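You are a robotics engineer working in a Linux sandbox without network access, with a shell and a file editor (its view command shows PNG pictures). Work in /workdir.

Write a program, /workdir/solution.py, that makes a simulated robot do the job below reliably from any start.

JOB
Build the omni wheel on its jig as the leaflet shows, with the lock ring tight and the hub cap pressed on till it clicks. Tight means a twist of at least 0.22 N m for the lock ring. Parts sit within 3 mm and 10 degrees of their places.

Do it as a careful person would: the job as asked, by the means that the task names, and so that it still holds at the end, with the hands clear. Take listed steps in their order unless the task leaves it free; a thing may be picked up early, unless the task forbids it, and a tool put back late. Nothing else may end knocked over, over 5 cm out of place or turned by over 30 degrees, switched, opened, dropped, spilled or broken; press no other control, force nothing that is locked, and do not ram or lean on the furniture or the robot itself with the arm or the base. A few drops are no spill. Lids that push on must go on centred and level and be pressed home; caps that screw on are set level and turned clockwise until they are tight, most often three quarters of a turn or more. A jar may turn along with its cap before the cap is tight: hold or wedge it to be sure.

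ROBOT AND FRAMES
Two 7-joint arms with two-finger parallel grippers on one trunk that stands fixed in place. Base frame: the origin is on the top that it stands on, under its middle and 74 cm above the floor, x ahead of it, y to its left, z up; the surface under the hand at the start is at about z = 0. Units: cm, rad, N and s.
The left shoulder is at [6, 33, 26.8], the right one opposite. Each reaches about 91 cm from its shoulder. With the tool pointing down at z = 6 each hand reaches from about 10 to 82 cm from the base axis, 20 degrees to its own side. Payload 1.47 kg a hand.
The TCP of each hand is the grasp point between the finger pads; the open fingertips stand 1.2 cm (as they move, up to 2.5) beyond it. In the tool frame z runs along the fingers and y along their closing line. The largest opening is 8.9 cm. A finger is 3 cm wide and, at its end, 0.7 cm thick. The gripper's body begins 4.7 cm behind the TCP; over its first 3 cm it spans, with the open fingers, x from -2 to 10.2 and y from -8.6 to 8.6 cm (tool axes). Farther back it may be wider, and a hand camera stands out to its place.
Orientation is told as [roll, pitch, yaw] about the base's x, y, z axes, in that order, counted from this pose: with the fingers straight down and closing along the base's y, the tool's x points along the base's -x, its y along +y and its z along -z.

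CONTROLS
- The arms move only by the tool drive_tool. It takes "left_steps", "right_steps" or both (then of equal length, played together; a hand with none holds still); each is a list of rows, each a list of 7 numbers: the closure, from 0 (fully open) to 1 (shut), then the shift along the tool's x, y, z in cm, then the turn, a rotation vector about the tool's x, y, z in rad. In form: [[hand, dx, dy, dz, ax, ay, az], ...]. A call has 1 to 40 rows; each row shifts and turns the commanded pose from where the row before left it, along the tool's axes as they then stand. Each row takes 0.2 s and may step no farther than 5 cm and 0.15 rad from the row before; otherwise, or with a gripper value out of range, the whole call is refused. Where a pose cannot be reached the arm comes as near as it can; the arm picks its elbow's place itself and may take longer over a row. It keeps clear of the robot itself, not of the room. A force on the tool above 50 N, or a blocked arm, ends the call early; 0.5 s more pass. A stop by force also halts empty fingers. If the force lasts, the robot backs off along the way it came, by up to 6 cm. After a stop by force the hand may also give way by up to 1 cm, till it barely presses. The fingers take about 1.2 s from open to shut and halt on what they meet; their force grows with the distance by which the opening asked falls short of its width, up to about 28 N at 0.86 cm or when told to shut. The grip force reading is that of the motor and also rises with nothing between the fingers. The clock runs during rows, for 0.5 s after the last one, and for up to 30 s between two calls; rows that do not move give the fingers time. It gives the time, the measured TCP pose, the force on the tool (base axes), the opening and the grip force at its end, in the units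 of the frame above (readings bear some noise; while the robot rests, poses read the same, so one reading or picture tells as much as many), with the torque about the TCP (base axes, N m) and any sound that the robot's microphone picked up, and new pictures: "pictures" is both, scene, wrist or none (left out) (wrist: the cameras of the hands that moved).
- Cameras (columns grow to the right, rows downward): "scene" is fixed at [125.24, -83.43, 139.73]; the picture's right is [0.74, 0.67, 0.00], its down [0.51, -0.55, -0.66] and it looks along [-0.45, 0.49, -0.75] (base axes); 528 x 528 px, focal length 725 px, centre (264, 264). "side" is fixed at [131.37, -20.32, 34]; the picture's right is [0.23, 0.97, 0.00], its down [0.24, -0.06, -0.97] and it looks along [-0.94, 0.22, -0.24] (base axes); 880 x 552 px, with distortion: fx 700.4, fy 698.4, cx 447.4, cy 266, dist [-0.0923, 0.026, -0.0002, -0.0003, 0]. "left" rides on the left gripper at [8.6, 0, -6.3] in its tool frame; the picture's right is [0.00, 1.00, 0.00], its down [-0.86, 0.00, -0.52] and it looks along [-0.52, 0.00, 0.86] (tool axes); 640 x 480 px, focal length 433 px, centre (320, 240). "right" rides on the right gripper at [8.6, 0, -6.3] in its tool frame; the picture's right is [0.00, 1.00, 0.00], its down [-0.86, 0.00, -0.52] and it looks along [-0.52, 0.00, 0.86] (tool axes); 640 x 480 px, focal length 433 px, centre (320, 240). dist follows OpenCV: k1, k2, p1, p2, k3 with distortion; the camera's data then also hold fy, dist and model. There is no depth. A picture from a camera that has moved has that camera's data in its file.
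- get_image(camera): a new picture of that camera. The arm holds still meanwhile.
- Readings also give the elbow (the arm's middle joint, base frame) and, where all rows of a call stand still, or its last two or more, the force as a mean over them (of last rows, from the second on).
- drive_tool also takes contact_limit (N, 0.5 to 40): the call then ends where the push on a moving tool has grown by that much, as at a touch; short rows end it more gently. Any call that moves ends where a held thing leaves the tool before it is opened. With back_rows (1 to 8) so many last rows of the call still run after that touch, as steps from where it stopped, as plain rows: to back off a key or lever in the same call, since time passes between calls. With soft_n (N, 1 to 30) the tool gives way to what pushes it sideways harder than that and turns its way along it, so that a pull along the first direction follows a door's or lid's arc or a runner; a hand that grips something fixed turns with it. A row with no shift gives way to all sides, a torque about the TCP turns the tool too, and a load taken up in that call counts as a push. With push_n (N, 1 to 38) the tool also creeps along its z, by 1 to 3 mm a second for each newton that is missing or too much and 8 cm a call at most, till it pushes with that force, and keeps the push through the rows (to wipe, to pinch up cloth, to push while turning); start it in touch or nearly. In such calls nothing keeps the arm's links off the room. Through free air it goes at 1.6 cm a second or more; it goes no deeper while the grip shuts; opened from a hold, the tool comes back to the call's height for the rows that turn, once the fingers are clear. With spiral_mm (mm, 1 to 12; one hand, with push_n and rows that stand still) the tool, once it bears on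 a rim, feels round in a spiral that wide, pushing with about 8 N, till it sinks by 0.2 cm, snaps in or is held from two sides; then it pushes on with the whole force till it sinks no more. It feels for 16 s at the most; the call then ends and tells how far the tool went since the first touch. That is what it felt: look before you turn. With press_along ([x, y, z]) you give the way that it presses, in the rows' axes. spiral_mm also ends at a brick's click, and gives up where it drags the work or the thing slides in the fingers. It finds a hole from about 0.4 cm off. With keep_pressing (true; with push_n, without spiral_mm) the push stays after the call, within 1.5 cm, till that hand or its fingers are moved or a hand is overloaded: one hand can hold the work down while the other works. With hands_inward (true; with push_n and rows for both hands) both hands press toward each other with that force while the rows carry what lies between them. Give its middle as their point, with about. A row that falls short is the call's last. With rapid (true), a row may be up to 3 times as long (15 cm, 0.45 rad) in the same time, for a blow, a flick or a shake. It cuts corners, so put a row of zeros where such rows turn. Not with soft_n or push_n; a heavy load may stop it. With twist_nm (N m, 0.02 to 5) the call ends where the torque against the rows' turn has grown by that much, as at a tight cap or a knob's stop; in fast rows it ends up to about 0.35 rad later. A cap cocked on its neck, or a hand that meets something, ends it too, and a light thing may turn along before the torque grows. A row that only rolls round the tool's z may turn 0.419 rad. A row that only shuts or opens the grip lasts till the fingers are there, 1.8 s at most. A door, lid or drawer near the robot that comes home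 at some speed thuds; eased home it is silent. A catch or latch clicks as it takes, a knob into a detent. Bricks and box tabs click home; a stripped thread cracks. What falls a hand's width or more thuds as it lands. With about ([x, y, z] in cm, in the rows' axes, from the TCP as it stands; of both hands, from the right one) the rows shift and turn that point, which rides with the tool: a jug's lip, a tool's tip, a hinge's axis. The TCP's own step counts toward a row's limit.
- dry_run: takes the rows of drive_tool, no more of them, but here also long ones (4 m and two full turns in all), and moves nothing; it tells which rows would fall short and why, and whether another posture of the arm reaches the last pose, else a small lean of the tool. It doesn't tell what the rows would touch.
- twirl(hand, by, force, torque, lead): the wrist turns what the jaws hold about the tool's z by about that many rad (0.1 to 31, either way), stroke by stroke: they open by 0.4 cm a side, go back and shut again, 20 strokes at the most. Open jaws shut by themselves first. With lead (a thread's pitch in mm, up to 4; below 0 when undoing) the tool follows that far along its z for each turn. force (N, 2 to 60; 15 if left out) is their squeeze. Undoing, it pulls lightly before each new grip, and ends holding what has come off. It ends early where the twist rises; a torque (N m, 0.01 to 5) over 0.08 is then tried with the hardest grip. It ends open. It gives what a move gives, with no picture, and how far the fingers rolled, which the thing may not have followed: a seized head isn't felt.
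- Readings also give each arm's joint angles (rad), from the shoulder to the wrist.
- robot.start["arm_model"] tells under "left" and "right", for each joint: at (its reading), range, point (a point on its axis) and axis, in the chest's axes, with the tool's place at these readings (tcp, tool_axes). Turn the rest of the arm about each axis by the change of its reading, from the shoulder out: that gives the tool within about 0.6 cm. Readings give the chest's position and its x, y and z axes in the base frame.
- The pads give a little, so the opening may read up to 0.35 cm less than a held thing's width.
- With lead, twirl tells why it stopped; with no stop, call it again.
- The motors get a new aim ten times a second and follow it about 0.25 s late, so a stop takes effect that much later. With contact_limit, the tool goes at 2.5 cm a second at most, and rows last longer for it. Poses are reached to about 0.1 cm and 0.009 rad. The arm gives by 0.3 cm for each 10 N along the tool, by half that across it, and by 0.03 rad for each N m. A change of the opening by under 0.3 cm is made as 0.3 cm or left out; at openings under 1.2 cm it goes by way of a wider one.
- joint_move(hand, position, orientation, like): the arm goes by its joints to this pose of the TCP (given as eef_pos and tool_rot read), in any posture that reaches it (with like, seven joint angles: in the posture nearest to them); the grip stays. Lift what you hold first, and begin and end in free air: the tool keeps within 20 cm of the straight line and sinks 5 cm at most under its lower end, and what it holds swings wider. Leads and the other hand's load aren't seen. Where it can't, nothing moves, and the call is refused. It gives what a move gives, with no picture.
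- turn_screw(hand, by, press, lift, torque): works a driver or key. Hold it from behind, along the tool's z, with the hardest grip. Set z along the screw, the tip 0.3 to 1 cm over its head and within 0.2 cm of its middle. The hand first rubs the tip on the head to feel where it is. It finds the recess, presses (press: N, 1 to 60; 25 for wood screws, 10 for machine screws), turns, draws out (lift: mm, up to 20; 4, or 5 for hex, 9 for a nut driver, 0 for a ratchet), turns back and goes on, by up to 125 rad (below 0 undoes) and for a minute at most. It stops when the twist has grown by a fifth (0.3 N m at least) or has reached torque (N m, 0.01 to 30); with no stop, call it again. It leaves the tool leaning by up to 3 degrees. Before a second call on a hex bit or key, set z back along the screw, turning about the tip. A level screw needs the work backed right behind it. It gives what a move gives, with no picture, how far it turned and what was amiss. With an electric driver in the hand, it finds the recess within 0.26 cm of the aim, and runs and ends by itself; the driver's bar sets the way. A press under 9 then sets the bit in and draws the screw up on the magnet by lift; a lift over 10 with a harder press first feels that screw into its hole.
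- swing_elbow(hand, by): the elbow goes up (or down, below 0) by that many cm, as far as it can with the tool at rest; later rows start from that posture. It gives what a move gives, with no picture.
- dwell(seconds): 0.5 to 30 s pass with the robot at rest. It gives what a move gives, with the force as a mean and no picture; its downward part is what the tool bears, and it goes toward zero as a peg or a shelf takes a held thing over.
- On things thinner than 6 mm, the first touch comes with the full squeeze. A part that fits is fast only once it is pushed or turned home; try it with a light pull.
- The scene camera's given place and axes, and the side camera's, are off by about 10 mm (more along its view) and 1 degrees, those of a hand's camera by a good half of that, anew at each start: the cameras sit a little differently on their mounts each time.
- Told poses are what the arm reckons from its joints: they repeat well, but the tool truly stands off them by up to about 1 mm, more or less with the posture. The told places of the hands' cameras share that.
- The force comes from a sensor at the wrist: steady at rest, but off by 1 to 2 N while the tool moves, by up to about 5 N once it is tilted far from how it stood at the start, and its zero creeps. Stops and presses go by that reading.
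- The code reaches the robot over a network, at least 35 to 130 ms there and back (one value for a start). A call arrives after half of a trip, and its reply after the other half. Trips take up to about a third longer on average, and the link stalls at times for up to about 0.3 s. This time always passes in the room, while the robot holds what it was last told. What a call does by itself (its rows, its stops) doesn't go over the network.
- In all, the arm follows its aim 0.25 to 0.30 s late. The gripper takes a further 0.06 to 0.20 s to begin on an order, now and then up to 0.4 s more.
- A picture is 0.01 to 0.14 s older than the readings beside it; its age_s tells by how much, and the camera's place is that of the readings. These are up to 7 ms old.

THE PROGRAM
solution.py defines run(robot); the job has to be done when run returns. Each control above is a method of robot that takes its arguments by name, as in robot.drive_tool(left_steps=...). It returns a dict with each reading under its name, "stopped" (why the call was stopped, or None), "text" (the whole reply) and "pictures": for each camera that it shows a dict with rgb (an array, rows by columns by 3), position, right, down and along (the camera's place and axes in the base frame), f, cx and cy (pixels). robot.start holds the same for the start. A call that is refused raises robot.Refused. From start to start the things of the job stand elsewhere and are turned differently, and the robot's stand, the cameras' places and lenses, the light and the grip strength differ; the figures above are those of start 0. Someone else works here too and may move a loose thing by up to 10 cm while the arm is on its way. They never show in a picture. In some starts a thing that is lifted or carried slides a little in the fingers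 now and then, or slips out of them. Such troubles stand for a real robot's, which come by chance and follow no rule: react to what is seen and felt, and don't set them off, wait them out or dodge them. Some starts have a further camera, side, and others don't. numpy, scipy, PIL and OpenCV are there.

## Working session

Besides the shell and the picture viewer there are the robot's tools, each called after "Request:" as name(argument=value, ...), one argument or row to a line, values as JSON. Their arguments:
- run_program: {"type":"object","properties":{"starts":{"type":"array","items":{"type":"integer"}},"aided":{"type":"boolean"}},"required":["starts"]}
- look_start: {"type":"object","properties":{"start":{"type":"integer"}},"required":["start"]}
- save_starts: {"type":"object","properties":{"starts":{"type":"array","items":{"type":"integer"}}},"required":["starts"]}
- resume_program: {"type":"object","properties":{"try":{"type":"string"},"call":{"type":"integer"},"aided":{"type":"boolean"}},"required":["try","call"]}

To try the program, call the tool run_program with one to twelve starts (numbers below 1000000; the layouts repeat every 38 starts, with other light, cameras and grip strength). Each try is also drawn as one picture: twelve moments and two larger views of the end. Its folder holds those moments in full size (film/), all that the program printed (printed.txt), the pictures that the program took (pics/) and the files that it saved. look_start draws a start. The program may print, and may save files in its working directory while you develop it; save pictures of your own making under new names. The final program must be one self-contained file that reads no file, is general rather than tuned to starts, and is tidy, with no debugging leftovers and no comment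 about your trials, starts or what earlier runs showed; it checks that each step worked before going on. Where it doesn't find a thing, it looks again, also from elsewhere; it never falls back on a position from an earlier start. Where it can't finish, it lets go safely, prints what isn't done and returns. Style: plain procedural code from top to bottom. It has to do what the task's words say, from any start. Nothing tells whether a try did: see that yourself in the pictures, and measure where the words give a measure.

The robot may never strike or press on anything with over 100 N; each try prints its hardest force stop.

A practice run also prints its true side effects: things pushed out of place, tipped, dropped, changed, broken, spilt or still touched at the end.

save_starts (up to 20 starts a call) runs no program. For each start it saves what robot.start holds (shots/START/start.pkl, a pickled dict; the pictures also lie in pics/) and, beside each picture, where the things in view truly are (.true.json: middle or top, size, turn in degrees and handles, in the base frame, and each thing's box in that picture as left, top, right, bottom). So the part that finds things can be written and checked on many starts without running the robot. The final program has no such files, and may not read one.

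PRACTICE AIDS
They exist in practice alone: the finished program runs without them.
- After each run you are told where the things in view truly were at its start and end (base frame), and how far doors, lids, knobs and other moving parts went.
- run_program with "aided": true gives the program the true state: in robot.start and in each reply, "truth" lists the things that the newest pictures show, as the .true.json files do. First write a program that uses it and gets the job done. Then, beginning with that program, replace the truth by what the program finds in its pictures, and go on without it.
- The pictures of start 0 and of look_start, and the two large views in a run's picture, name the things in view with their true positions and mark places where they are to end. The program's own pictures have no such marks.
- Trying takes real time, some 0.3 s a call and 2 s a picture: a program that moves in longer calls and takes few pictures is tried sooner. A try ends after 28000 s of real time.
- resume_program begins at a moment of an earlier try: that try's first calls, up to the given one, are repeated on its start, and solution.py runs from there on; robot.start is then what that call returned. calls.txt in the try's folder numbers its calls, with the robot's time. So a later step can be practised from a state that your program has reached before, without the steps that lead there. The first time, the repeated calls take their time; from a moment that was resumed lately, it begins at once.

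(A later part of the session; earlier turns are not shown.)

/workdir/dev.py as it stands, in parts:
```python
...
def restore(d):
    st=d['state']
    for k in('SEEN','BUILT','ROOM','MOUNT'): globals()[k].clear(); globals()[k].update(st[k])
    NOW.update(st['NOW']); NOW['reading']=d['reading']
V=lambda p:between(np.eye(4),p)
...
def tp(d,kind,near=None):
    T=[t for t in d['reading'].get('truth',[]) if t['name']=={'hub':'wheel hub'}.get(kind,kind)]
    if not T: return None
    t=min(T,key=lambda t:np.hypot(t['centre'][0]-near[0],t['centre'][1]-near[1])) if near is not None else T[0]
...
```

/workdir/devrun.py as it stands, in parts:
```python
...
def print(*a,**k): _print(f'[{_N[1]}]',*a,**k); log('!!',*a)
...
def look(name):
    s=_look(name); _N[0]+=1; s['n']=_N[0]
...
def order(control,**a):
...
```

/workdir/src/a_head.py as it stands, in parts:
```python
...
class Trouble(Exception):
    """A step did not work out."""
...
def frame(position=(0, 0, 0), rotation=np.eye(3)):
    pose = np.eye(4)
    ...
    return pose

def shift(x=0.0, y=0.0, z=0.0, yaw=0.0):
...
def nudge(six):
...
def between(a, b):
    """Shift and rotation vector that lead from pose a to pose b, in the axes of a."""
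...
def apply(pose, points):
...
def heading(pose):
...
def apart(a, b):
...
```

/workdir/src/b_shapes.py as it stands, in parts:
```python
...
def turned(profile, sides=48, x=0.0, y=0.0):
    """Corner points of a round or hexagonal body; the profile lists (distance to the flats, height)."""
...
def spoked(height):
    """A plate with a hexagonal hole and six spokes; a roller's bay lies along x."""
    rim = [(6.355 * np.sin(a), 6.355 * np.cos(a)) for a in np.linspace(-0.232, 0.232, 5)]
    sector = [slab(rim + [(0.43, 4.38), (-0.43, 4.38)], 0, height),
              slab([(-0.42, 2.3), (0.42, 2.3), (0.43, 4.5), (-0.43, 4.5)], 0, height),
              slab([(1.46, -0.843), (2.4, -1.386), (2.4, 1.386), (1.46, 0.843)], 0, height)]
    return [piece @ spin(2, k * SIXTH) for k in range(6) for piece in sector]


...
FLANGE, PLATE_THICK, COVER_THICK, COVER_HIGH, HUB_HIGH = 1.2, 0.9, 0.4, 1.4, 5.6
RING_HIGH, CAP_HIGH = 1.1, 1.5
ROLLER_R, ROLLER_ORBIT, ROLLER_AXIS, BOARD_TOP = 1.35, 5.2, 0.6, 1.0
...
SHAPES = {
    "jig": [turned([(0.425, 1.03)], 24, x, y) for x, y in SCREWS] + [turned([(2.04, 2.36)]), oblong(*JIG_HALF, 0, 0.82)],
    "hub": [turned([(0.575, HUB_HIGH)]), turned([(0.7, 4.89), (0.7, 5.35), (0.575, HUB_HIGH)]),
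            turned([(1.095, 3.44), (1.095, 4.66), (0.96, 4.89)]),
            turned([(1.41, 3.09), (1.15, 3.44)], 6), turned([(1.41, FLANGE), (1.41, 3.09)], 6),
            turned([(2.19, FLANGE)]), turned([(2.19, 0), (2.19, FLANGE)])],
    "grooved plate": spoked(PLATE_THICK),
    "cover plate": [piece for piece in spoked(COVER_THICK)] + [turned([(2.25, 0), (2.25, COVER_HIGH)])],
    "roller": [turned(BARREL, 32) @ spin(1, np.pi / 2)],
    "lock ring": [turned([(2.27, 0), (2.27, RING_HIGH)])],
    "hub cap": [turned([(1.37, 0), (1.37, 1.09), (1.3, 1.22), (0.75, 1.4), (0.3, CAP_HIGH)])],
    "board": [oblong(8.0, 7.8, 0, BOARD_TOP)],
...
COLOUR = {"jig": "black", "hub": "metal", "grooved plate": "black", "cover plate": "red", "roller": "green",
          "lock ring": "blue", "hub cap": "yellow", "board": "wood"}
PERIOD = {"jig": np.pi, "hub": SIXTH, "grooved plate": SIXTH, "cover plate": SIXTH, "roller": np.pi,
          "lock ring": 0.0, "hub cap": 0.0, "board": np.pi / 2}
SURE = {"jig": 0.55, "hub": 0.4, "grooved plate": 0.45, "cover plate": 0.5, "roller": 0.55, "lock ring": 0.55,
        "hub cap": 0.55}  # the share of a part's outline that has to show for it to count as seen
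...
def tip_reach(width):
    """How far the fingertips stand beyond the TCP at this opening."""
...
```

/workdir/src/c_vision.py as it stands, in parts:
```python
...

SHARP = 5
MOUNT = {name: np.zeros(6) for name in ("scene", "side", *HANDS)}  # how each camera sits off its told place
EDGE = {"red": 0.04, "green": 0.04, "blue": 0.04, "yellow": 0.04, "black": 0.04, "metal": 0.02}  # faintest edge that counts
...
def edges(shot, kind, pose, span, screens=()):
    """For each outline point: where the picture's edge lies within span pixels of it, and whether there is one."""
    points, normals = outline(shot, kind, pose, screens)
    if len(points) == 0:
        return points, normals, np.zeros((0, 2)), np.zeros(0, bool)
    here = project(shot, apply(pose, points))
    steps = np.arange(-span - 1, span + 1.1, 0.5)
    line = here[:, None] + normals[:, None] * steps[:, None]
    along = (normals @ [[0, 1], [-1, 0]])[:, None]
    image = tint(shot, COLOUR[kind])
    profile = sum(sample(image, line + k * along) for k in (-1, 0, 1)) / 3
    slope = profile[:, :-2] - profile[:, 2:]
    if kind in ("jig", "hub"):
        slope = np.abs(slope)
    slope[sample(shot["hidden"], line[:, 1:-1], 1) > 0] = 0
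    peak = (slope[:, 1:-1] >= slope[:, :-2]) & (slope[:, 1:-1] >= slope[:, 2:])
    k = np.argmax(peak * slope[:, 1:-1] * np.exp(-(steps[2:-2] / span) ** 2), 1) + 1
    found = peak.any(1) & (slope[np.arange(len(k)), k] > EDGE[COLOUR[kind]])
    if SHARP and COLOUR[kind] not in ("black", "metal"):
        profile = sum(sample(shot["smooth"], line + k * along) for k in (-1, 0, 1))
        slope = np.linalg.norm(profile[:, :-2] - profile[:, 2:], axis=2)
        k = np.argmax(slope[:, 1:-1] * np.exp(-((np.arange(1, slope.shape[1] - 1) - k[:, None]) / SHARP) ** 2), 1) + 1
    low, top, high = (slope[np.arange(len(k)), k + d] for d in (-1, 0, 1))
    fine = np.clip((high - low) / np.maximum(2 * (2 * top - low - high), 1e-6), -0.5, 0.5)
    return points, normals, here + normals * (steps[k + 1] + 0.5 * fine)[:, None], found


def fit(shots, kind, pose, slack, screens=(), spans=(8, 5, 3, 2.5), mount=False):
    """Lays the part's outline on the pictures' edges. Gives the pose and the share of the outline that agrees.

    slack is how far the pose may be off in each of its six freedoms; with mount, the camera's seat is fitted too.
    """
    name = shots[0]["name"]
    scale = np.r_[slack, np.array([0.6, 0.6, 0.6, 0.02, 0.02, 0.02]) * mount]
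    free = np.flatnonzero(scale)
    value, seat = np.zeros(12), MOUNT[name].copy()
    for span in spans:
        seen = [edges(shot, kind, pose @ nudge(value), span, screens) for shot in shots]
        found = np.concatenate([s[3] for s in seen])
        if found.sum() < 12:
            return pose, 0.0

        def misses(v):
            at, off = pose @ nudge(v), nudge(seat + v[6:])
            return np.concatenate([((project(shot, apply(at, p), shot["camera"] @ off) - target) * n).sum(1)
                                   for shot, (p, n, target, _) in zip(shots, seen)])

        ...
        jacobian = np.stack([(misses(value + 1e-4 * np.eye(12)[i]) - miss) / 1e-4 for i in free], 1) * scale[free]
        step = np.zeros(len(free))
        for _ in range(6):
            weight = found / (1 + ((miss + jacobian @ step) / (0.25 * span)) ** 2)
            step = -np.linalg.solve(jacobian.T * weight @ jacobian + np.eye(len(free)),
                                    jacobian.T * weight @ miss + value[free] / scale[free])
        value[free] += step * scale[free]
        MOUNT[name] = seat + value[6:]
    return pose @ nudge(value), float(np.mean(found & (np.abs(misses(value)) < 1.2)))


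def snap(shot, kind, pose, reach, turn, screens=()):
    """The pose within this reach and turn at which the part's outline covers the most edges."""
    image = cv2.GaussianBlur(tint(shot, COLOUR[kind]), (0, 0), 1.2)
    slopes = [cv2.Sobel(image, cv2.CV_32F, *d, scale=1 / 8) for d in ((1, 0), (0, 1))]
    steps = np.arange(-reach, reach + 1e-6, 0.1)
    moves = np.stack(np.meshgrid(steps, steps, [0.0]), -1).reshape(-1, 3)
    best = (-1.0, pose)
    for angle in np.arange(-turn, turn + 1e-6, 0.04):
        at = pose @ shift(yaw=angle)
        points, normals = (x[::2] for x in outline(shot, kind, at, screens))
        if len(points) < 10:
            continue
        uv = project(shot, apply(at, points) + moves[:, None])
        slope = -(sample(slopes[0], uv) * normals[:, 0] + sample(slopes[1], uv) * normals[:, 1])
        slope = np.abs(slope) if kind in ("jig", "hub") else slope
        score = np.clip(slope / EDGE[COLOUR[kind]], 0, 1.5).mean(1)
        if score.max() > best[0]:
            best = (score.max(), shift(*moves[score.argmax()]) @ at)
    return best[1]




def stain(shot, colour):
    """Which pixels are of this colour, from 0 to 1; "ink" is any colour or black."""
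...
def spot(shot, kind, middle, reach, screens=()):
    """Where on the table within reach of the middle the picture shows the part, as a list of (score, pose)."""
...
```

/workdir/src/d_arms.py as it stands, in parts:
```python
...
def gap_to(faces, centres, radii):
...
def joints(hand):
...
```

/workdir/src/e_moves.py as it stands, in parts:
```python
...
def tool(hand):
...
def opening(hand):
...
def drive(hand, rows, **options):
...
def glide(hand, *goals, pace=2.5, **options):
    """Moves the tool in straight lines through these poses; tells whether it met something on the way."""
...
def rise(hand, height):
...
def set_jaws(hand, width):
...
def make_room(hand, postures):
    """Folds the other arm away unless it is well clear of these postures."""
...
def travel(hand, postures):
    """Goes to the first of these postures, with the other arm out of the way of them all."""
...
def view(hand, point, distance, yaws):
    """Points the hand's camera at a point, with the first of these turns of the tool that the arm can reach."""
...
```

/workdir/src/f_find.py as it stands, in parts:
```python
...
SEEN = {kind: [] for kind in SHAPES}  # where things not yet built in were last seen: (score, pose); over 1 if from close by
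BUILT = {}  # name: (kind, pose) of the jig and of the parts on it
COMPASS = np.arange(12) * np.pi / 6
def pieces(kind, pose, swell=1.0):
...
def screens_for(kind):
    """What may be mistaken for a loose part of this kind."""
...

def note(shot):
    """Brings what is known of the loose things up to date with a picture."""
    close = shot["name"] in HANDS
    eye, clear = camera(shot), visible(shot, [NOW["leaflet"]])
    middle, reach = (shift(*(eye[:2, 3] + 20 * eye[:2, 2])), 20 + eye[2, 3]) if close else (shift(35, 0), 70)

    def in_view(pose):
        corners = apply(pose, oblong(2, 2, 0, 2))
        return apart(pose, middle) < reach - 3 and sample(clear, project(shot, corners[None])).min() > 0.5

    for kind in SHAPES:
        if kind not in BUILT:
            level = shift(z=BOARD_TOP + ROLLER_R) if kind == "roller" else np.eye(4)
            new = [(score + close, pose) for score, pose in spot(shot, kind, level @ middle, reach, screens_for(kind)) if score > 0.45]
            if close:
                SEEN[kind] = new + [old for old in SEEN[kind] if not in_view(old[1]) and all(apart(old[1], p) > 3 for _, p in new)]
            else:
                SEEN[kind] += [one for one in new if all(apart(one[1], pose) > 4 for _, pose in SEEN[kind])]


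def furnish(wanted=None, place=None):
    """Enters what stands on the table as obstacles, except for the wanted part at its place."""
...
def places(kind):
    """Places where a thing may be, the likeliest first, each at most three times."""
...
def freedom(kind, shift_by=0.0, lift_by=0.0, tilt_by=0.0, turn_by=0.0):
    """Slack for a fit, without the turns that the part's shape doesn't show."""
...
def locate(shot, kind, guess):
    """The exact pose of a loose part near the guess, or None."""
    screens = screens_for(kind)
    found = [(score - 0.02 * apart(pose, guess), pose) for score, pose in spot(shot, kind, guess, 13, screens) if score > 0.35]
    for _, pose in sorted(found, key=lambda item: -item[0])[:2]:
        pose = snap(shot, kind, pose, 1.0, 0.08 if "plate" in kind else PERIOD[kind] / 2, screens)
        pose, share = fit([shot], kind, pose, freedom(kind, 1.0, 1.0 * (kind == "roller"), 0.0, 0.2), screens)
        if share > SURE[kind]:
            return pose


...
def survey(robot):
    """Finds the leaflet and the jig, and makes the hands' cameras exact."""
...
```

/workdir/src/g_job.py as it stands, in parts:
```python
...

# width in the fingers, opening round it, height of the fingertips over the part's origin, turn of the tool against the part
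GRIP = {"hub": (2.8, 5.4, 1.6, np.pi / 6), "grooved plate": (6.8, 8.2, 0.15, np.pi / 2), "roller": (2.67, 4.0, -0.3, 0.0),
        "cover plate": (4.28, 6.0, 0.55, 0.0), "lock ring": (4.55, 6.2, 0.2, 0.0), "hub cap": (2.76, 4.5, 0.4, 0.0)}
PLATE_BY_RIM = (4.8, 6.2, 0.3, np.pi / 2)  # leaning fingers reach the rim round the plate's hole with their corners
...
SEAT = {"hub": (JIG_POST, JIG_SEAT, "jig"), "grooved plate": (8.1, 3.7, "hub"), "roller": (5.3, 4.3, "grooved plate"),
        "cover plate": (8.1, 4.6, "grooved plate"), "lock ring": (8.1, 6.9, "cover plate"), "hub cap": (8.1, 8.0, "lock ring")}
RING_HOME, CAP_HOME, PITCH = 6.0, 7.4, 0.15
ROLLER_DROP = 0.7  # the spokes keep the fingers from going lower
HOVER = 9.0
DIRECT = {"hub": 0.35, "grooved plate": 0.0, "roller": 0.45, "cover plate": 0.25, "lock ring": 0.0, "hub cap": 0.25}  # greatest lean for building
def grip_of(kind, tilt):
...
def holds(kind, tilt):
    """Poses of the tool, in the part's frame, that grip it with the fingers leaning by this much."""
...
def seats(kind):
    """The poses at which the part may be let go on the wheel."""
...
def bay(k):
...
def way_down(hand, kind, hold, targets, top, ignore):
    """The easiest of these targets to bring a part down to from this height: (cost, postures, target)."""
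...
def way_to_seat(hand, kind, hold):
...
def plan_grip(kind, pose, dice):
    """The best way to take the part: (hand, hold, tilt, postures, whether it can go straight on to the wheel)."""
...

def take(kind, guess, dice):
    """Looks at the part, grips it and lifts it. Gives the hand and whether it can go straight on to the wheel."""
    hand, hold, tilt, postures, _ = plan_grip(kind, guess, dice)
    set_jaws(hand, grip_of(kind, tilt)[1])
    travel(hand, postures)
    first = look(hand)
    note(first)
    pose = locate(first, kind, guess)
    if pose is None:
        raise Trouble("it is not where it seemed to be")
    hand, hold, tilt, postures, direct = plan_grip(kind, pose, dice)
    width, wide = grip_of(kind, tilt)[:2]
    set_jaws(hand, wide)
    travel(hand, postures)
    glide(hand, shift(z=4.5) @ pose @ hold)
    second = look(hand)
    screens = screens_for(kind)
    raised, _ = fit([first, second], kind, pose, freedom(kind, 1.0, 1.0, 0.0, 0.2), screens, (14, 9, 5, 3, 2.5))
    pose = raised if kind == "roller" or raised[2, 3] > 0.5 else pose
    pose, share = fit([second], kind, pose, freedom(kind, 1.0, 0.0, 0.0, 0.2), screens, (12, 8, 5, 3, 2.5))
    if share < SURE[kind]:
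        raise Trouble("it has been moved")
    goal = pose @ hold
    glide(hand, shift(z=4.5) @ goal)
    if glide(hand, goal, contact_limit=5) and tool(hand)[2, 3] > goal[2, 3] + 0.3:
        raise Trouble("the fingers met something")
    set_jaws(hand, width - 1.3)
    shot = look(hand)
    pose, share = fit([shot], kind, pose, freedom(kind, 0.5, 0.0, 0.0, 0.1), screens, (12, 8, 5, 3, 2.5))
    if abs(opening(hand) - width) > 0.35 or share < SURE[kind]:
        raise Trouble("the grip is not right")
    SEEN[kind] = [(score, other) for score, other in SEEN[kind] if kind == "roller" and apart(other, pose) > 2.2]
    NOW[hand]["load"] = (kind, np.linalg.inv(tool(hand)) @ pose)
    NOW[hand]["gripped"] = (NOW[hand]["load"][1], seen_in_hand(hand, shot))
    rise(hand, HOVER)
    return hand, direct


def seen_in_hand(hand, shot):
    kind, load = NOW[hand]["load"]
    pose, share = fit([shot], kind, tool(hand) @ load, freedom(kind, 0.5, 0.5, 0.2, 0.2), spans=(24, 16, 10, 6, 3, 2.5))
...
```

```bash
cd /workdir && python3 - <<'E'
import re
def sub(f,a,b,n=1):
    s=open(f).read(); assert s.count(a)>=1,(f,a); open(f,'w').write(s.replace(a,b) if n==0 else s.replace(a,b,n))
B,C,F='src/b_shapes.py','src/c_vision.py','src/f_find.py'
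sub(B,'[piece for piece in spoked(COVER_THICK)] + [turned([(2.25, 0), (2.25, COVER_HIGH)])]','spoked(COVER_THICK) + [turned([(2.17, 0), (2.17, COVER_HIGH)])]')
sub(B,'(6.355 * np.sin(a), 6.355 * np.cos(a))','(6.34 * np.sin(a), 6.34 * np.cos(a))')
sub(B,'[(0.43, 4.38), (-0.43, 4.38)]','[(0.42, 4.38), (-0.42, 4.38)]')
sub(B,'(0.43, 4.5), (-0.43, 4.5)','(0.42, 4.5), (-0.42, 4.5)')
sub(B,'[(2.27, 0), (2.27, RING_HIGH)]','[(2.26, 0), (2.26, RING_HIGH)]')
sub(B,'RING_HIGH, CAP_HIGH = 1.1, 1.5','RING_HIGH, CAP_HIGH = 1.12, 1.5')
sub(B,'(1.37, 0), (1.37, 1.09), (1.3, 1.22)','(1.36, 0), (1.36, 1.12), (1.3, 1.24)')
sub(C,'SHARP = 5\n','')
sub(C,'if SHARP and COLOUR[kind] not in','if COLOUR[kind] not in')
sub(C,'k[:, None]) / SHARP)','k[:, None]) / 5)')
sub(C,'spans=(8, 5, 3, 2.5), mount=False):','spans=(8, 5, 3, 2.5), mount=False, about=None):')
sub(C,'''    slack is how far the pose may be off in each of its six freedoms; with mount, the camera's seat is fitted too.
    """
    name = shots[0]["name"]
''','''    slack is how far the pose may be off in each of six freedoms, told in its own frame or in the frame about.
    With mount, the camera's seat is fitted too.
    """
    name = shots[0]["name"]
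    about = pose if about is None else about
    within = np.linalg.inv(about) @ pose
''')
sub(C,'edges(shot, kind, pose @ nudge(value), span, screens)','edges(shot, kind, about @ nudge(value) @ within, span, screens)')
sub(C,'at, off = pose @ nudge(v), nudge(seat + v[6:])','at, off = about @ nudge(v) @ within, nudge(seat + v[6:])')
sub(C,'return pose @ nudge(value), float','return about @ nudge(value) @ within, float')
sub(C,'    return best[1]\n\n\n\n\n','    return best[1]\n\n\n')
sub(F,'''def note(shot):''','''def hiding(name=None):
    """What may hide a part: the leaflet and the wheel, save for the part of this name."""
    return [NOW["leaflet"]] + [piece for other, part in BUILT.items() if other != name for piece in pieces(*part, 1.03)]


def note(shot):''')
sub(F,'''    screens = screens_for(kind)
    found = [(score - 0.02 * apart(pose, guess), pose) for score, pose in spot(shot, kind, guess, 13, screens) if score > 0.35]
''','''    found = [(score - 0.02 * apart(pose, guess), pose) for score, pose in spot(shot, kind, guess, 13, screens_for(kind)) if score > 0.35]
    screens = hiding()
''')
s=open('src/g_job.py').read()
i=s.index('def take('); head=s[:i]
head=head.replace('"lock ring": (4.55, 6.2, 0.2, 0.0)','"lock ring": (4.55, 6.2, 0.25, 0.0)')
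body='''def take(kind, guess, dice):
    """Looks at the part, grips it and lifts it. Gives the hand and whether it can go straight on to the wheel."""
    hand, hold, tilt, postures, _ = plan_grip(kind, guess, dice)
    set_jaws(hand, grip_of(kind, tilt)[1])
    travel(hand, postures)
    first = look(hand)
    note(first)
    pose = locate(first, kind, guess)
    if pose is None:
        raise Trouble("it is not where it seemed to be")
    hand, hold, tilt, postures, direct = plan_grip(kind, pose, dice)
    width, wide = grip_of(kind, tilt)[:2]
    set_jaws(hand, wide)
    travel(hand, postures)
    glide(hand, shift(z=4.5) @ pose @ hold)
    second = look(hand)
    screens = hiding()
    pose, _ = fit([first, second], kind, pose, freedom(kind, 1.0, 1.0, 0.0, 0.2), screens, (14, 9, 5, 3, 2.5))
    for level in np.array([0.0, BOARD_TOP]) + ROLLER_R * (kind == "roller"):
        if abs(pose[2, 3] - level) < 0.4:
            pose = shift(z=level - pose[2, 3]) @ pose
    pose, share = fit([second], kind, pose, freedom(kind, 1.0, 0.0, 0.0, 0.2), screens, (12, 8, 5, 3, 2.5))
    if share < SURE[kind]:
        note(second)
        raise Trouble("it has been moved")
    goal = pose @ hold
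    glide(hand, shift(z=4.5) @ goal)
    if glide(hand, goal, contact_limit=5) and tool(hand)[2, 3] > goal[2, 3] + 0.3:
        raise Trouble("the fingers met something")
    set_jaws(hand, width - 1.3)
    shot = look(hand)
    pose, share = fit([shot], kind, pose, freedom(kind, 0.5, 0.0, 0.0, 0.1), screens, (12, 8, 5, 3, 2.5))
    if abs(opening(hand) - width) > 0.35 or share < 0.8 * SURE[kind]:
        raise Trouble("the grip is not right")
    SEEN[kind] = [(score, other) for score, other in SEEN[kind] if kind == "roller" and apart(other, pose) > 2.2]
    NOW[hand]["load"] = (kind, np.linalg.inv(tool(hand)) @ pose)
    NOW[hand]["gripped"] = (NOW[hand]["load"][1], seen_in_hand(hand, shot)[0])
    NOW["origin"] = pose[:3, 3]
    rise(hand, HOVER)
    return hand, direct


def seen_in_hand(hand, shot):
    """The load's pose in the tool's frame as the picture shows it, and how well it shows; it can move only along the pads."""
    kind, load = NOW[hand]["load"]
    slack = [0.5, 0.05, 0.5, 0.01, 0.2, 0.01]
    tries = [fit([shot], kind, tool(hand) @ load, slack, (), spans, about=tool(hand)) for spans in ((5, 3, 2.5), (30, 20, 12, 6, 3, 2.5))]
    pose, share = max(tries, key=lambda found: found[1])
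    return np.linalg.inv(tool(hand)) @ pose, share


def check_load(hand, shot):
    """Corrects the load's pose by what it has slid since it was gripped; gives the tool's pose in the part's frame.

    A picture tells little along the line of sight, so a change along it counts as a slide downward as far as it can.
    """
    kind, (load, before) = NOW[hand]["load"][0], NOW[hand]["gripped"]
    after, share = seen_in_hand(hand, shot)
    if share < 0.7 * SURE[kind]:
        raise Trouble("it has shifted in the fingers")
    change = between(before, after)
    sight = apply(np.linalg.inv(before), EYE[:3, 3])
    sight /= np.linalg.norm(sight)
    change[:3] -= sight * np.clip(change[:2] @ sight[:2] / (sight[:2] @ sight[:2]), -0.35, 0.35)
    change[3:] *= np.linalg.norm(change[3:]) > (0.1 if kind == "roller" else 0.05)
    NOW[hand]["load"] = (kind, load @ nudge(change))
    return np.linalg.inv(load @ nudge(change))


def load_at(hand):
    return tool(hand) @ NOW[hand]["load"][1]


def let_go(hand, height):
    kind, pose = NOW[hand]["load"][0], load_at(hand)
    set_jaws(hand, opening(hand) + (0.75 if kind == "roller" else 1.1))
    NOW[hand]["load"] = None
    rise(hand, height)
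    return pose


def put_down(hand):
    """Lowers the held part till it stands and lets go of it."""
    kind = NOW[hand]["load"][0]
    level = ROLLER_R * (kind == "roller")
    for height, pace, force in ((1.0, 0.5, 4), (-0.4, 0.2, 3)):
        if glide(hand, shift(z=level + height - load_at(hand)[2, 3]) @ tool(hand), pace=pace, contact_limit=force):
            break
    pose = let_go(hand, HOVER)
    SEEN[kind].append((2.0, shift(*pose[:2, 3], level, heading(pose))))


def set_aside(hand):
    """Stands the held part on a free spot of the table from which a hand can bring it to the wheel."""
    kind, load = NOW[hand]["load"]
    hold, here, jig = np.linalg.inv(load), load_at(hand), BUILT["jig"][1]
    furnish()
    room = 3.5 + np.linalg.norm(np.vstack(SHAPES[kind])[:, :2], axis=1).max()
    corners = np.array([NOW["origin"][:2], jig[:2, 3], (14, -33), (14, 33)])
    spots = np.random.default_rng(0).dirichlet([0.6, 1, 0.4, 0.4], 300) @ corners
    spots = np.c_[spots, np.full(len(spots), 0.5)]
    gaps = np.min([gap_to(faces, spots[:, None], 0) - 4 * (name in ("leaflet", *HANDS)) for name, faces in ROOM.items()], 0)
    spots = spots[(gaps > room) & (np.linalg.norm(spots, axis=1) > 12 + room)]
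    for x, y, _ in spots[np.argsort(np.linalg.norm(spots - jig[:3, 3], axis=1) + 0.3 * np.linalg.norm(spots - here[:3, 3], axis=1))][:40]:
        rest = shift(x, y, ROLLER_R * (kind == "roller"))
        cost, postures, target = way_down(hand, kind, hold, [rest @ shift(yaw=yaw) for yaw in COMPASS], HOVER, ())
        if cost < 3 and any(way_down(other, kind, holds(kind, 0.0)[0], [target, target @ shift(yaw=np.pi)], HOVER, ())[0]
                            + way_to_seat(other, kind, holds(kind, 0.0)[0])[0] < 6 for other in NOW["ready"]):
            break
    else:
        raise Trouble("there is no free spot for it")
    travel(hand, postures)
    with contextlib.suppress(Trouble):
        hold = check_load(hand, look(hand))
    glide(hand, shift(z=3.8) @ target @ hold)
    put_down(hand)


# ---------------------------------------------------------------- building

def remeasure(shots, name, extra=()):
    """Measures a part on the jig anew; the hub and the plates have some play and may have turned."""
    kind, pose = BUILT[name]
    screens = hiding(name) + list(extra)
    best = (0.6 * SURE[kind], pose)
    for turn in (0.0, 0.06, -0.06, 0.12, -0.12) if PERIOD[kind] == SIXTH else (0.0,):
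        found, share = fit(shots, kind, pose @ shift(yaw=turn), freedom(kind, 0.3, 0.0, 0.0, 0.1), screens, (7, 4, 3, 2.5))
        if share > best[0] and apart(found, pose) < 0.35:
            best = (share + 0.05, found)
    BUILT[name] = (kind, best[1])
    for k in range(6):
        if ("roller", k) in BUILT:
            BUILT["roller", k] = ("roller", bay(k))


def bring(hand):
    """Carries the held part to its seat and lowers it till it stands. Gives the seat."""
    kind, load = NOW[hand]["load"]
    mouth, height, under = SEAT[kind]
    furnish()
    _, postures, seat = way_to_seat(hand, kind, np.linalg.inv(load))
    if postures is None:
        raise Trouble("the hand can't reach the seat")
    travel(hand, postures)
    for _ in range(3):
        shot = look(hand)
        hold = check_load(hand, shot)
        remeasure([shot], under, pieces(kind, load_at(hand), 1.05))
        seat = min(seats(kind), key=lambda other: np.linalg.norm(between(seat, other)))
        above = shift(z=mouth + 0.7 - seat[2, 3]) @ seat
        glide(hand, above @ hold)
        hold = check_load(hand, look(hand))
        glide(hand, above @ hold)
        if kind == "roller":
            glide(hand, seat @ hold, pace=0.3, contact_limit=4)
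        else:
            glide(hand, shift(z=-0.4) @ seat @ hold, pace=0.25, contact_limit=4)
            if load_at(hand)[2, 3] > height + 0.45:
                press(hand, 6, spiral_mm=4)
        if load_at(hand)[2, 3] < seat[2, 3] + 0.45:
            return seat
        rise(hand, mouth + 4 - load_at(hand)[2, 3])
    raise Trouble("it doesn't go on")


def press(hand, force, **options):
    down = tool(hand)[:3, :3].T @ [0, 0, -1]
    drive(hand, [[NOW[hand]["closure"]] + [0.0] * 6] * 6, push_n=force, press_along=down.tolist(), **options)


def judge(shots, name, kind, seat):
    """Where the pictures show the part near its seat (None if they don't), and whether it is home."""
    pose, share = fit(shots, kind, seat, freedom(kind, 0.5, 0.5, 0.1, 0.1), hiding(name), (12, 7, 4, 3, 2.5))
    if share < 0.7 * SURE[kind]:
        return None, False
    off = between(seat, pose)
    return pose, np.linalg.norm(off[:2]) < 0.35 and off[2] < 0.22 and np.linalg.norm(off[3:5]) < 0.1 and abs(off[5]) < 0.16


def inspect(hand, name, kind, seat):
    """Looks at a part that was just let go from two heights, and enters it as built if it is home."""
    shots = [look(hand)]
    rise(hand, 5)
    shots.append(look(hand))
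    pose, home = judge(shots, name, kind, seat)
    if home:
        BUILT[name] = (kind, seat if kind == "roller" else shift(*pose[:2, 3], seat[2, 3], heading(pose)))
    return pose, home


def count_rollers():
    """Looks over the wheel from three sides and notes which bays hold a roller that is home."""
    hand, plate = NOW["busy"], BUILT["grooved plate"][1]
    furnish()
    yaw, roll = heading(tool(hand) @ DOWN), joints(hand)[6]
    shots = [view(hand, plate[:3, 3], 21, yaw + roll - turn + np.array([0, 0.3, -0.3, 0.6, -0.6]))
             for turn in np.sign(roll) * np.array([2.1, 0.0, -2.1])]
    shots = [shot for shot in shots if shot]
    if len(shots) < 2:
        return
    remeasure(shots, "grooved plate")
    for k in range(6):
        pose, home = judge(shots, ("roller", k), "roller", bay(k))
        BUILT.pop(("roller", k), None)
        if home:
            BUILT["roller", k] = ("roller", bay(k))
            SEEN["roller"] = [(score, other) for score, other in SEEN["roller"] if apart(other, bay(k)) > 2.2]
        elif pose is not None:
            SEEN["roller"].append((3.0, pose))


def screw_on(hand, seat):
    """Takes a fresh, upright grip on the lock ring and turns it down till it is tight."""
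    make_room(hand, np.c_[np.tile(joints(hand)[:6], (12, 1)), COMPASS])
    set_jaws(hand, GRIP["lock ring"][0] + 0.8)
    NOW[hand]["load"] = None
    ring = seat
    for _ in range(4):
        grip = shift(*ring[:3, 3], heading(tool(hand) @ DOWN)) @ holds("lock ring", 0.0)[0]
        glide(hand, shift(z=tool(hand)[2, 3] - grip[2, 3]) @ grip, grip, contact_limit=6)
        turns = (ring[2, 3] - RING_HOME) / PITCH + 1.5
        for by in np.full(3, turns / 3 * 2 * np.pi):
            stopped = order("twirl", hand=hand, by=float(by), force=20, torque=TWIST, lead=10 * PITCH)
            if stopped:
                break
        NOW[hand]["closure"] = 1 - opening(hand) / OPEN
        rise(hand, 4.5)
        pose, home = inspect(hand, "lock ring", "lock ring", shift(*seat[:2, 3], RING_HOME))
        if home and "rose to the torque" in str(stopped):
            return
        BUILT.pop("lock ring", None)
        if pose is None:
            break
        ring = shift(*seat[:2, 3], max(pose[2, 3], RING_HOME))
    raise Trouble("it doesn't get tight")


def press_on(hand, seat):
    """Presses the hub cap home, in the fingers first and then, if it hasn't clicked, with their tips."""
    home = shift(*seat[:2, 3], CAP_HOME)
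    for force in (10, 16):
        if "snap" not in NOW["heard"]:
            press(hand, force)
    let_go(hand, 4.5)
    pose, done = inspect(hand, "hub cap", "hub cap", home)
    if pose is not None and apart(pose, home) < 0.35 and not (done and "snap" in NOW["heard"]):
        set_jaws(hand, 0.0)
        tips = shift(*home[:2, 3], seat[2, 3] + CAP_HIGH + tip_reach(0.0), heading(tool(hand) @ DOWN)) @ DOWN
        glide(hand, shift(z=1.5) @ tips)
        glide(hand, shift(z=-1.0) @ tips, pace=0.25, contact_limit=4)
        press(hand, 30)
        rise(hand, 3.5)
        set_jaws(hand, 5.0)
        pose, done = inspect(hand, "hub cap", "hub cap", home)
    if not done:
        SEEN["hub cap"].append((2.0, shift(*home[:2, 3]) if pose is None else pose))
        raise Trouble("it doesn't click home")


def recover():
    """Leaves both hands empty and above the things on the table."""
    for hand in HANDS:
        for step in (set_aside, put_down):
            if NOW[hand]["load"] and opening(hand) > OPEN * (1 - NOW[hand]["closure"]) + 0.6:
                with contextlib.suppress(Trouble):
                    rise(hand, max(0.1, 10 - load_at(hand)[2, 3]))
                    step(hand)
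        if NOW[hand]["load"]:
            kind = NOW[hand]["load"][0]
            SEEN[kind].append((2.0, shift(*load_at(hand)[:2, 3], ROLLER_R * (kind == "roller"))))
            NOW[hand]["load"] = None
            order("dwell", seconds=2)
        if tool(hand)[2, 3] < 11:
            with contextlib.suppress(Trouble):
                set_jaws(hand, min(OPEN, opening(hand) + 1))
                rise(hand, 13 - tool(hand)[2, 3])


def count(kind):
    return sum(other == kind for other, _ in BUILT.values())


def mount(kind):
    """Fetches one part of this kind and builds it in, trying again where a step fails."""
    dice, before = np.random.default_rng(len(BUILT)), count(kind)
    for attempt, guess in zip(range(14), places(kind)):
        try:
            hand, direct = take(kind, guess, lambda: dice.uniform(0, 0.3 * attempt))
            if not direct:
                set_aside(hand)
                continue
            NOW["heard"] = ""
            seat = bring(hand)
            if kind == "lock ring":
                return screw_on(hand, seat)
            if kind == "hub cap":
                return press_on(hand, seat)
            name = kind
            if kind == "roller":
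                name = kind, min(range(6), key=lambda k: apart(bay(k), seat))
                seat = bay(name[1])
            let_go(hand, 4.5)
            pose, home = inspect(hand, name, kind, seat)
            if home:
                return
            if kind != "roller":
                SEEN[kind].append((2.0, seat if pose is None else pose))
            raise Trouble("it doesn't sit right")
        except Trouble as trouble:
            print(f"{kind}: {trouble}")
            recover()
            if kind == "roller" and apart(tool(NOW["busy"]), BUILT["jig"][1]) < 12:
                count_rollers()
                if count(kind) > before:
                    return
    raise Trouble(f"the {kind} could not be put on")


def run(robot):
    try:
        survey(robot)
        for kind, number in PARTS.items():
            for _ in range(2 * number):
                if count(kind) < number:
                    mount(kind)
                    if kind == "roller" and count(kind) == number:
                        count_rollers()
            if count(kind) < number:
                raise Trouble(f"a {kind} is missing")
        print("The wheel is built.")
    except Trouble as trouble:
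        print(f"Stopped: {trouble}. Not put on: {', '.join(kind for kind, number in PARTS.items() if count(kind) < number)}.")
    recover()
    for hand in HANDS:
        if tool(hand)[2, 3] < 20:
            with contextlib.suppress(Trouble):
                rise(hand, 22 - tool(hand)[2, 3])
'''
head=head.replace('RING_HOME, CAP_HOME, PITCH = 6.0, 7.4, 0.15\n','RING_HOME, CAP_HOME, PITCH = 6.0, 7.4, 0.15\nTWIST = 0.35  # N m, safely above the 0.22 that counts as tight\n')
head=head.replace('# width in the fingers','PARTS = {"hub": 1, "grooved plate": 1, "roller": 6, "cover plate": 1, "lock ring": 1, "hub cap": 1}\n# width in the fingers')
open('src/g_job.py','w').write(head+body)
E
cat > build.py <<'E'
import glob,sys,re
s='\n\n\n'.join(open(f).read().strip('\n') for f in sorted(glob.glob('/workdir/src/*.py')))+'\n'
open('/workdir/final.py','w').write(s)
if 'final' in sys.argv: open('/workdir/solution.py','w').write(s)
else: open('/workdir/solution.py','w').write("exec(open('/workdir/devrun.py').read())\n")
print(len(s.splitlines()),'lines')
E
python3 build.py; python3 -m pyflakes final.py 2>&1 | head; sed -i "s/^_wrap('mount'.*/_wrap('mount',lambda r,k:f'=========== {k} done')\n_wrap('judge',lambda r,s,n,k,seat:f'{n} {r[1]} {None if r[0] is None else between(seat,r[0])}')/" devrun.py
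cat > t18.py <<'E'
from dev import *
import dev,re,collections
R=collections.defaultdict(list)
for run in ('017_start0','017_start1'):
  for l in open(f'runs/{run}/printed.txt'):
    m=re.search(r'fit seen_in_hand ([a-z ]+) \[(\d+)\]',l)
    if not m: continue
    s=load(run,int(m[2])); restore(s); h=s['name']
    if not NOW[h]['load']:
        continue
    kind=m[1]; NOW[h]['load']=(kind,NOW[h]['gripped'][0])
    T=tp(s,kind,load_at(h)[:2,3])
    p,sh=seen_in_hand(h,s)
    print(run[-1],m[2],kind[:6],'%.2f'%sh,(V(p@np.linalg.inv(NOW[h]['load'][1]))*[1,1,1,57,57,57]).round(2),'true',(np.linalg.inv(tool(h))@T)[:3,3]-NOW[h]['load'][1][:3,3] if T is not None else '')
E
python3 t18.py | head -50
```

```text
1386 lines
python3.13: No module named pyflakes
0 14 hub 0.88 [-0.05 -0.01  0.01 -0.09  0.99 -0.02] true [ 0.093 -0.052 -0.04 ]
0 15 hub 0.82 [ 0.02 -0.   -0.04 -0.05  0.32  0.22] true [ 0.065 -0.045 -0.05 ]
0 21 groove 0.80 [ 0.01 -0.01  0.01  0.12  0.38  0.04] true [0.011 0.01  0.03 ]
0 22 groove 0.75 [-0.01 -0.    0.01  0.09  0.41  0.12] true [ 0.077 -0.043 -0.01 ]
0 28 roller 0.98 [ 0.04 -0.11 -0.02  0.47 -0.95 -0.78] true [-0.014 -0.004 -0.035]
0 29 roller 0.99 [ 0.04 -0.1  -0.01  0.46 -0.89 -0.82] true [-0.002  0.012 -0.027]
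0 38 roller 0.92 [ 0.04  0.   -0.13 -0.02  1.36 -0.43] true [-0.093  0.152  0.017]
0 39 roller 0.94 [ 0.06 -0.01 -0.06  0.08 -0.37 -0.18] true [-0.04   0.127  0.026]
0 48 roller 0.77 [ 0.05  0.02 -0.01 -0.05  0.03 -0.27] true [-0.12   0.043 -0.018]
0 49 roller 0.76 [ 0.05  0.01  0.06 -0.04 -2.03 -0.07] true [-0.182  0.082  0.022]
0 57 roller 0.85 [-0.12  0.01  0.08 -0.03 -0.27  0.07] true [-0.146  0.106  0.091]
0 58 roller 0.61 [-0.16 -0.02  0.09  0.14 -0.77 -0.1 ] true [-0.133  0.064  0.082]
0 59 roller 0.70 [-0.06 -0.02  0.08  0.15 -1.06  0.08] true [-0.407  0.076  4.849]
0 60 roller 0.63 [-0.03  0.01  0.04 -0.04 -1.3   0.05] true [-0.156 -0.142  2.733]
0 61 roller 0.74 [-0.11 -0.01  0.04  0.04  0.32  0.16] true [-0.139  0.059  0.103]
0 62 roller 0.61 [-0.16 -0.01  0.07  0.07 -0.01 -0.23] true [-0.181  0.115  0.036]
0 63 roller 0.90 [-0.14 -0.01  0.07  0.08 -0.43 -0.13] true [-0.154  0.073  0.041]
0 67 roller 0.93 [ 0.22 -0.01 -0.2   0.06 -0.82 -0.63] true [ 0.055  0.078 -0.138]
0 68 roller 0.61 [ 0.24 -0.01 -0.26  0.02  1.43 -0.34] true [0.066 0.093 2.492]
0 69 roller 0.72 [ 0.22 -0.01 -0.15  0.03 -1.05 -0.41] true [ 0.06   0.087 -0.148]
0 70 roller 0.56 [ 0.22 -0.03 -0.1   0.13 -2.95 -0.26] true [ 0.081  0.036 -0.158]
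0 71 roller 0.92 [ 0.17 -0.01 -0.1   0.   -1.76 -0.36] true [ 0.028  0.058 -0.128]
0 75 roller 0.95 [-0.02  0.05 -0.01 -0.23  0.05 -0.66] true [-0.135  0.147  6.986]
0 76 roller 0.58 [-0.01  0.03 -0.05 -0.17  0.47 -0.46] true [-0.063  0.116  2.735]
0 77 roller 0.80 [-0.02 -0.    0.03  0.03 -0.81 -0.71] true [-0.111  0.135  0.016]
0 78 roller 0.56 [-0.    0.04 -0.02 -0.18 -0.4  -0.49] true [-0.05   0.114  2.676]
0 79 roller 0.72 [ 0.01  0.03 -0.03 -0.19 -0.51 -0.56] true [-0.091  0.136  0.036]
0 80 roller 0.58 [-0.01  0.04 -0.02 -0.17 -0.51 -0.5 ] true [-0.075  0.142  2.765]
0 81 roller 0.91 [-0.09  0.04  0.03 -0.2  -0.27 -0.47] true [-0.132  0.113 -0.005]
0 85 roller 0.95 [ 0.21 -0.   -0.26 -0.02  0.98 -0.67] true [-0.075  0.092  7.015]
0 86 roller 0.57 [ 0.29  0.   -0.12  0.   -2.74 -0.19] true [ 0.08   0.073 -0.085]
0 87 roller 0.92 [ 0.16  0.01 -0.16 -0.07 -0.19 -0.52] true [ 0.102  0.112 -0.165]
0 91 roller 0.93 [ 0.05 -0.01 -0.01  0.03 -1.7  -0.49] true [ 0.1   -0.056 -0.043]
0 92 roller 0.82 [ 0.05 -0.   -0.07  0.   -0.68 -0.39] true [0.02  0.045 2.576]
0 93 roller 0.80 [ 0.04 -0.01 -0.05  0.02 -1.54 -0.25] true [ 0.016 -0.082 -0.093]
0 94 roller 0.84 [ 0.05 -0.01 -0.09  0.04 -0.49 -0.37] true [ 0.104 -0.055 -0.083]
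0 95 roller 0.80 [ 0.04 -0.01 -0.01  0.06 -2.64 -0.33] true [ 0.008 -0.027 -0.094]
0 96 roller 0.86 [ 0.05 -0.01 -0.11  0.05  0.01 -0.25] true [ 0.067 -0.031 -0.073]
0 97 roller 0.92 [ 0.02 -0.05 -0.04  0.2  -0.34 -0.24] true [ 0.042  0.001 -0.054]
0 101 roller 0.56 [ 0.17  0.   -0.21  0.01  1.54  0.35] true [ 0.109 -0.071 -0.185]
0 102 roller 0.41 [ 0.21  0.03 -0.13 -0.15 -2.41  0.22] true [ 0.093 -0.027 -0.146]
0 103 roller 0.89 [ 0.09  0.02 -0.18 -0.11  0.46  0.9 ] true [ 0.094  0.014 -0.186]
0 109 roller 0.87 [ 0.26  0.   -0.29  0.02  0.43  0.43] true [ 0.023 -0.103  6.945]
0 110 roller 0.65 [ 0.27 -0.01 -0.59  0.06 -1.72 -0.38] true [ 0.202 -0.039  2.199]
0 111 roller 0.78 [ 0.26 -0.04 -0.52  0.23 -2.35  0.2 ] true [ 0.015 -0.066  4.585]
0 112 roller 0.64 [ 0.29  0.01 -0.52 -0.04 -3.45 -0.24] true [-0.019 -0.098  2.144]
0 113 roller 0.76 [ 0.25 -0.02 -0.56  0.14 -2.51  0.24] true [ 0.07  -0.025 -0.566]
0 114 roller 0.12 [  2.05  -0.     0.14   0.07 -53.87  -0.1 ] true [ 0.094 -0.08   2.144]
0 115 roller 0.90 [ 0.23 -0.02 -0.47  0.08 -3.32  0.01] true [ 0.133  0.006 -0.477]
0 119 roller 0.80 [ 0.21 -0.02 -0.27  0.1   1.42 -0.25] true [-0.097 -0.009  7.006]
```

```bash
cd /workdir && cat > lint.py <<'E'
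import ast,builtins,symtable,sys
src=open('/workdir/final.py').read(); top=symtable.symtable(src,'f','exec')
G={s.get_name() for s in top.get_symbols() if s.is_assigned() or s.is_imported() or s.is_namespace()}
used=set()
def walk(t):
    for s in t.get_symbols():
        if s.is_global() and s.is_referenced():
            used.add(s.get_name())
            if s.get_name() not in G and not hasattr(builtins,s.get_name()): print('undefined',s.get_name(),'in',t.get_name())
        if t is not top and s.is_local() and s.is_assigned() and s.get_name() in G: print('shadows',s.get_name(),'in',t.get_name())
    for c in t.get_children(): walk(c)
walk(top); print('unused',G-used-{'run'})
print('long lines',sum(len(l)>130 for l in src.splitlines()))
E
python3 lint.py
```

```text
shadows z in turned
shadows z in slab
shadows x in slab
shadows y in slab
shadows x in finger_shapes
shadows y in finger_shapes
shadows z in finger_shapes
shadows name in fit
shadows x in genexpr
shadows part in spot
shadows x in spot_leaflet
shadows y in spot_leaflet
shadows count in beads
shadows link in arm_balls
shadows tool in solve
shadows part in solve
shadows link in standing
shadows x in hand_balls
shadows link in leeway
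shadows name in leeway
shadows order in posture
shadows count in free
shadows count in rows_to
shadows x in rows_to
shadows part in hiding
shadows kind in note
shadows name in furnish
shadows kind in furnish
shadows name in obstacles
shadows name in fixed_views
shadows x in wider_views
shadows y in wider_views
shadows name in genexpr
shadows name in survey
shadows z in way_down
shadows z in plan_grip
shadows kind in seen_in_hand
shadows kind in check_load
shadows kind in let_go
shadows kind in put_down
shadows kind in set_aside
shadows x in set_aside
shadows y in set_aside
shadows name in set_aside
shadows kind in remeasure
shadows kind in bring
shadows kind in recover
shadows name in mount
shadows kind in run
shadows kind in genexpr
unused {'ROLLER_AXIS', 'beads'}
long lines 10
```

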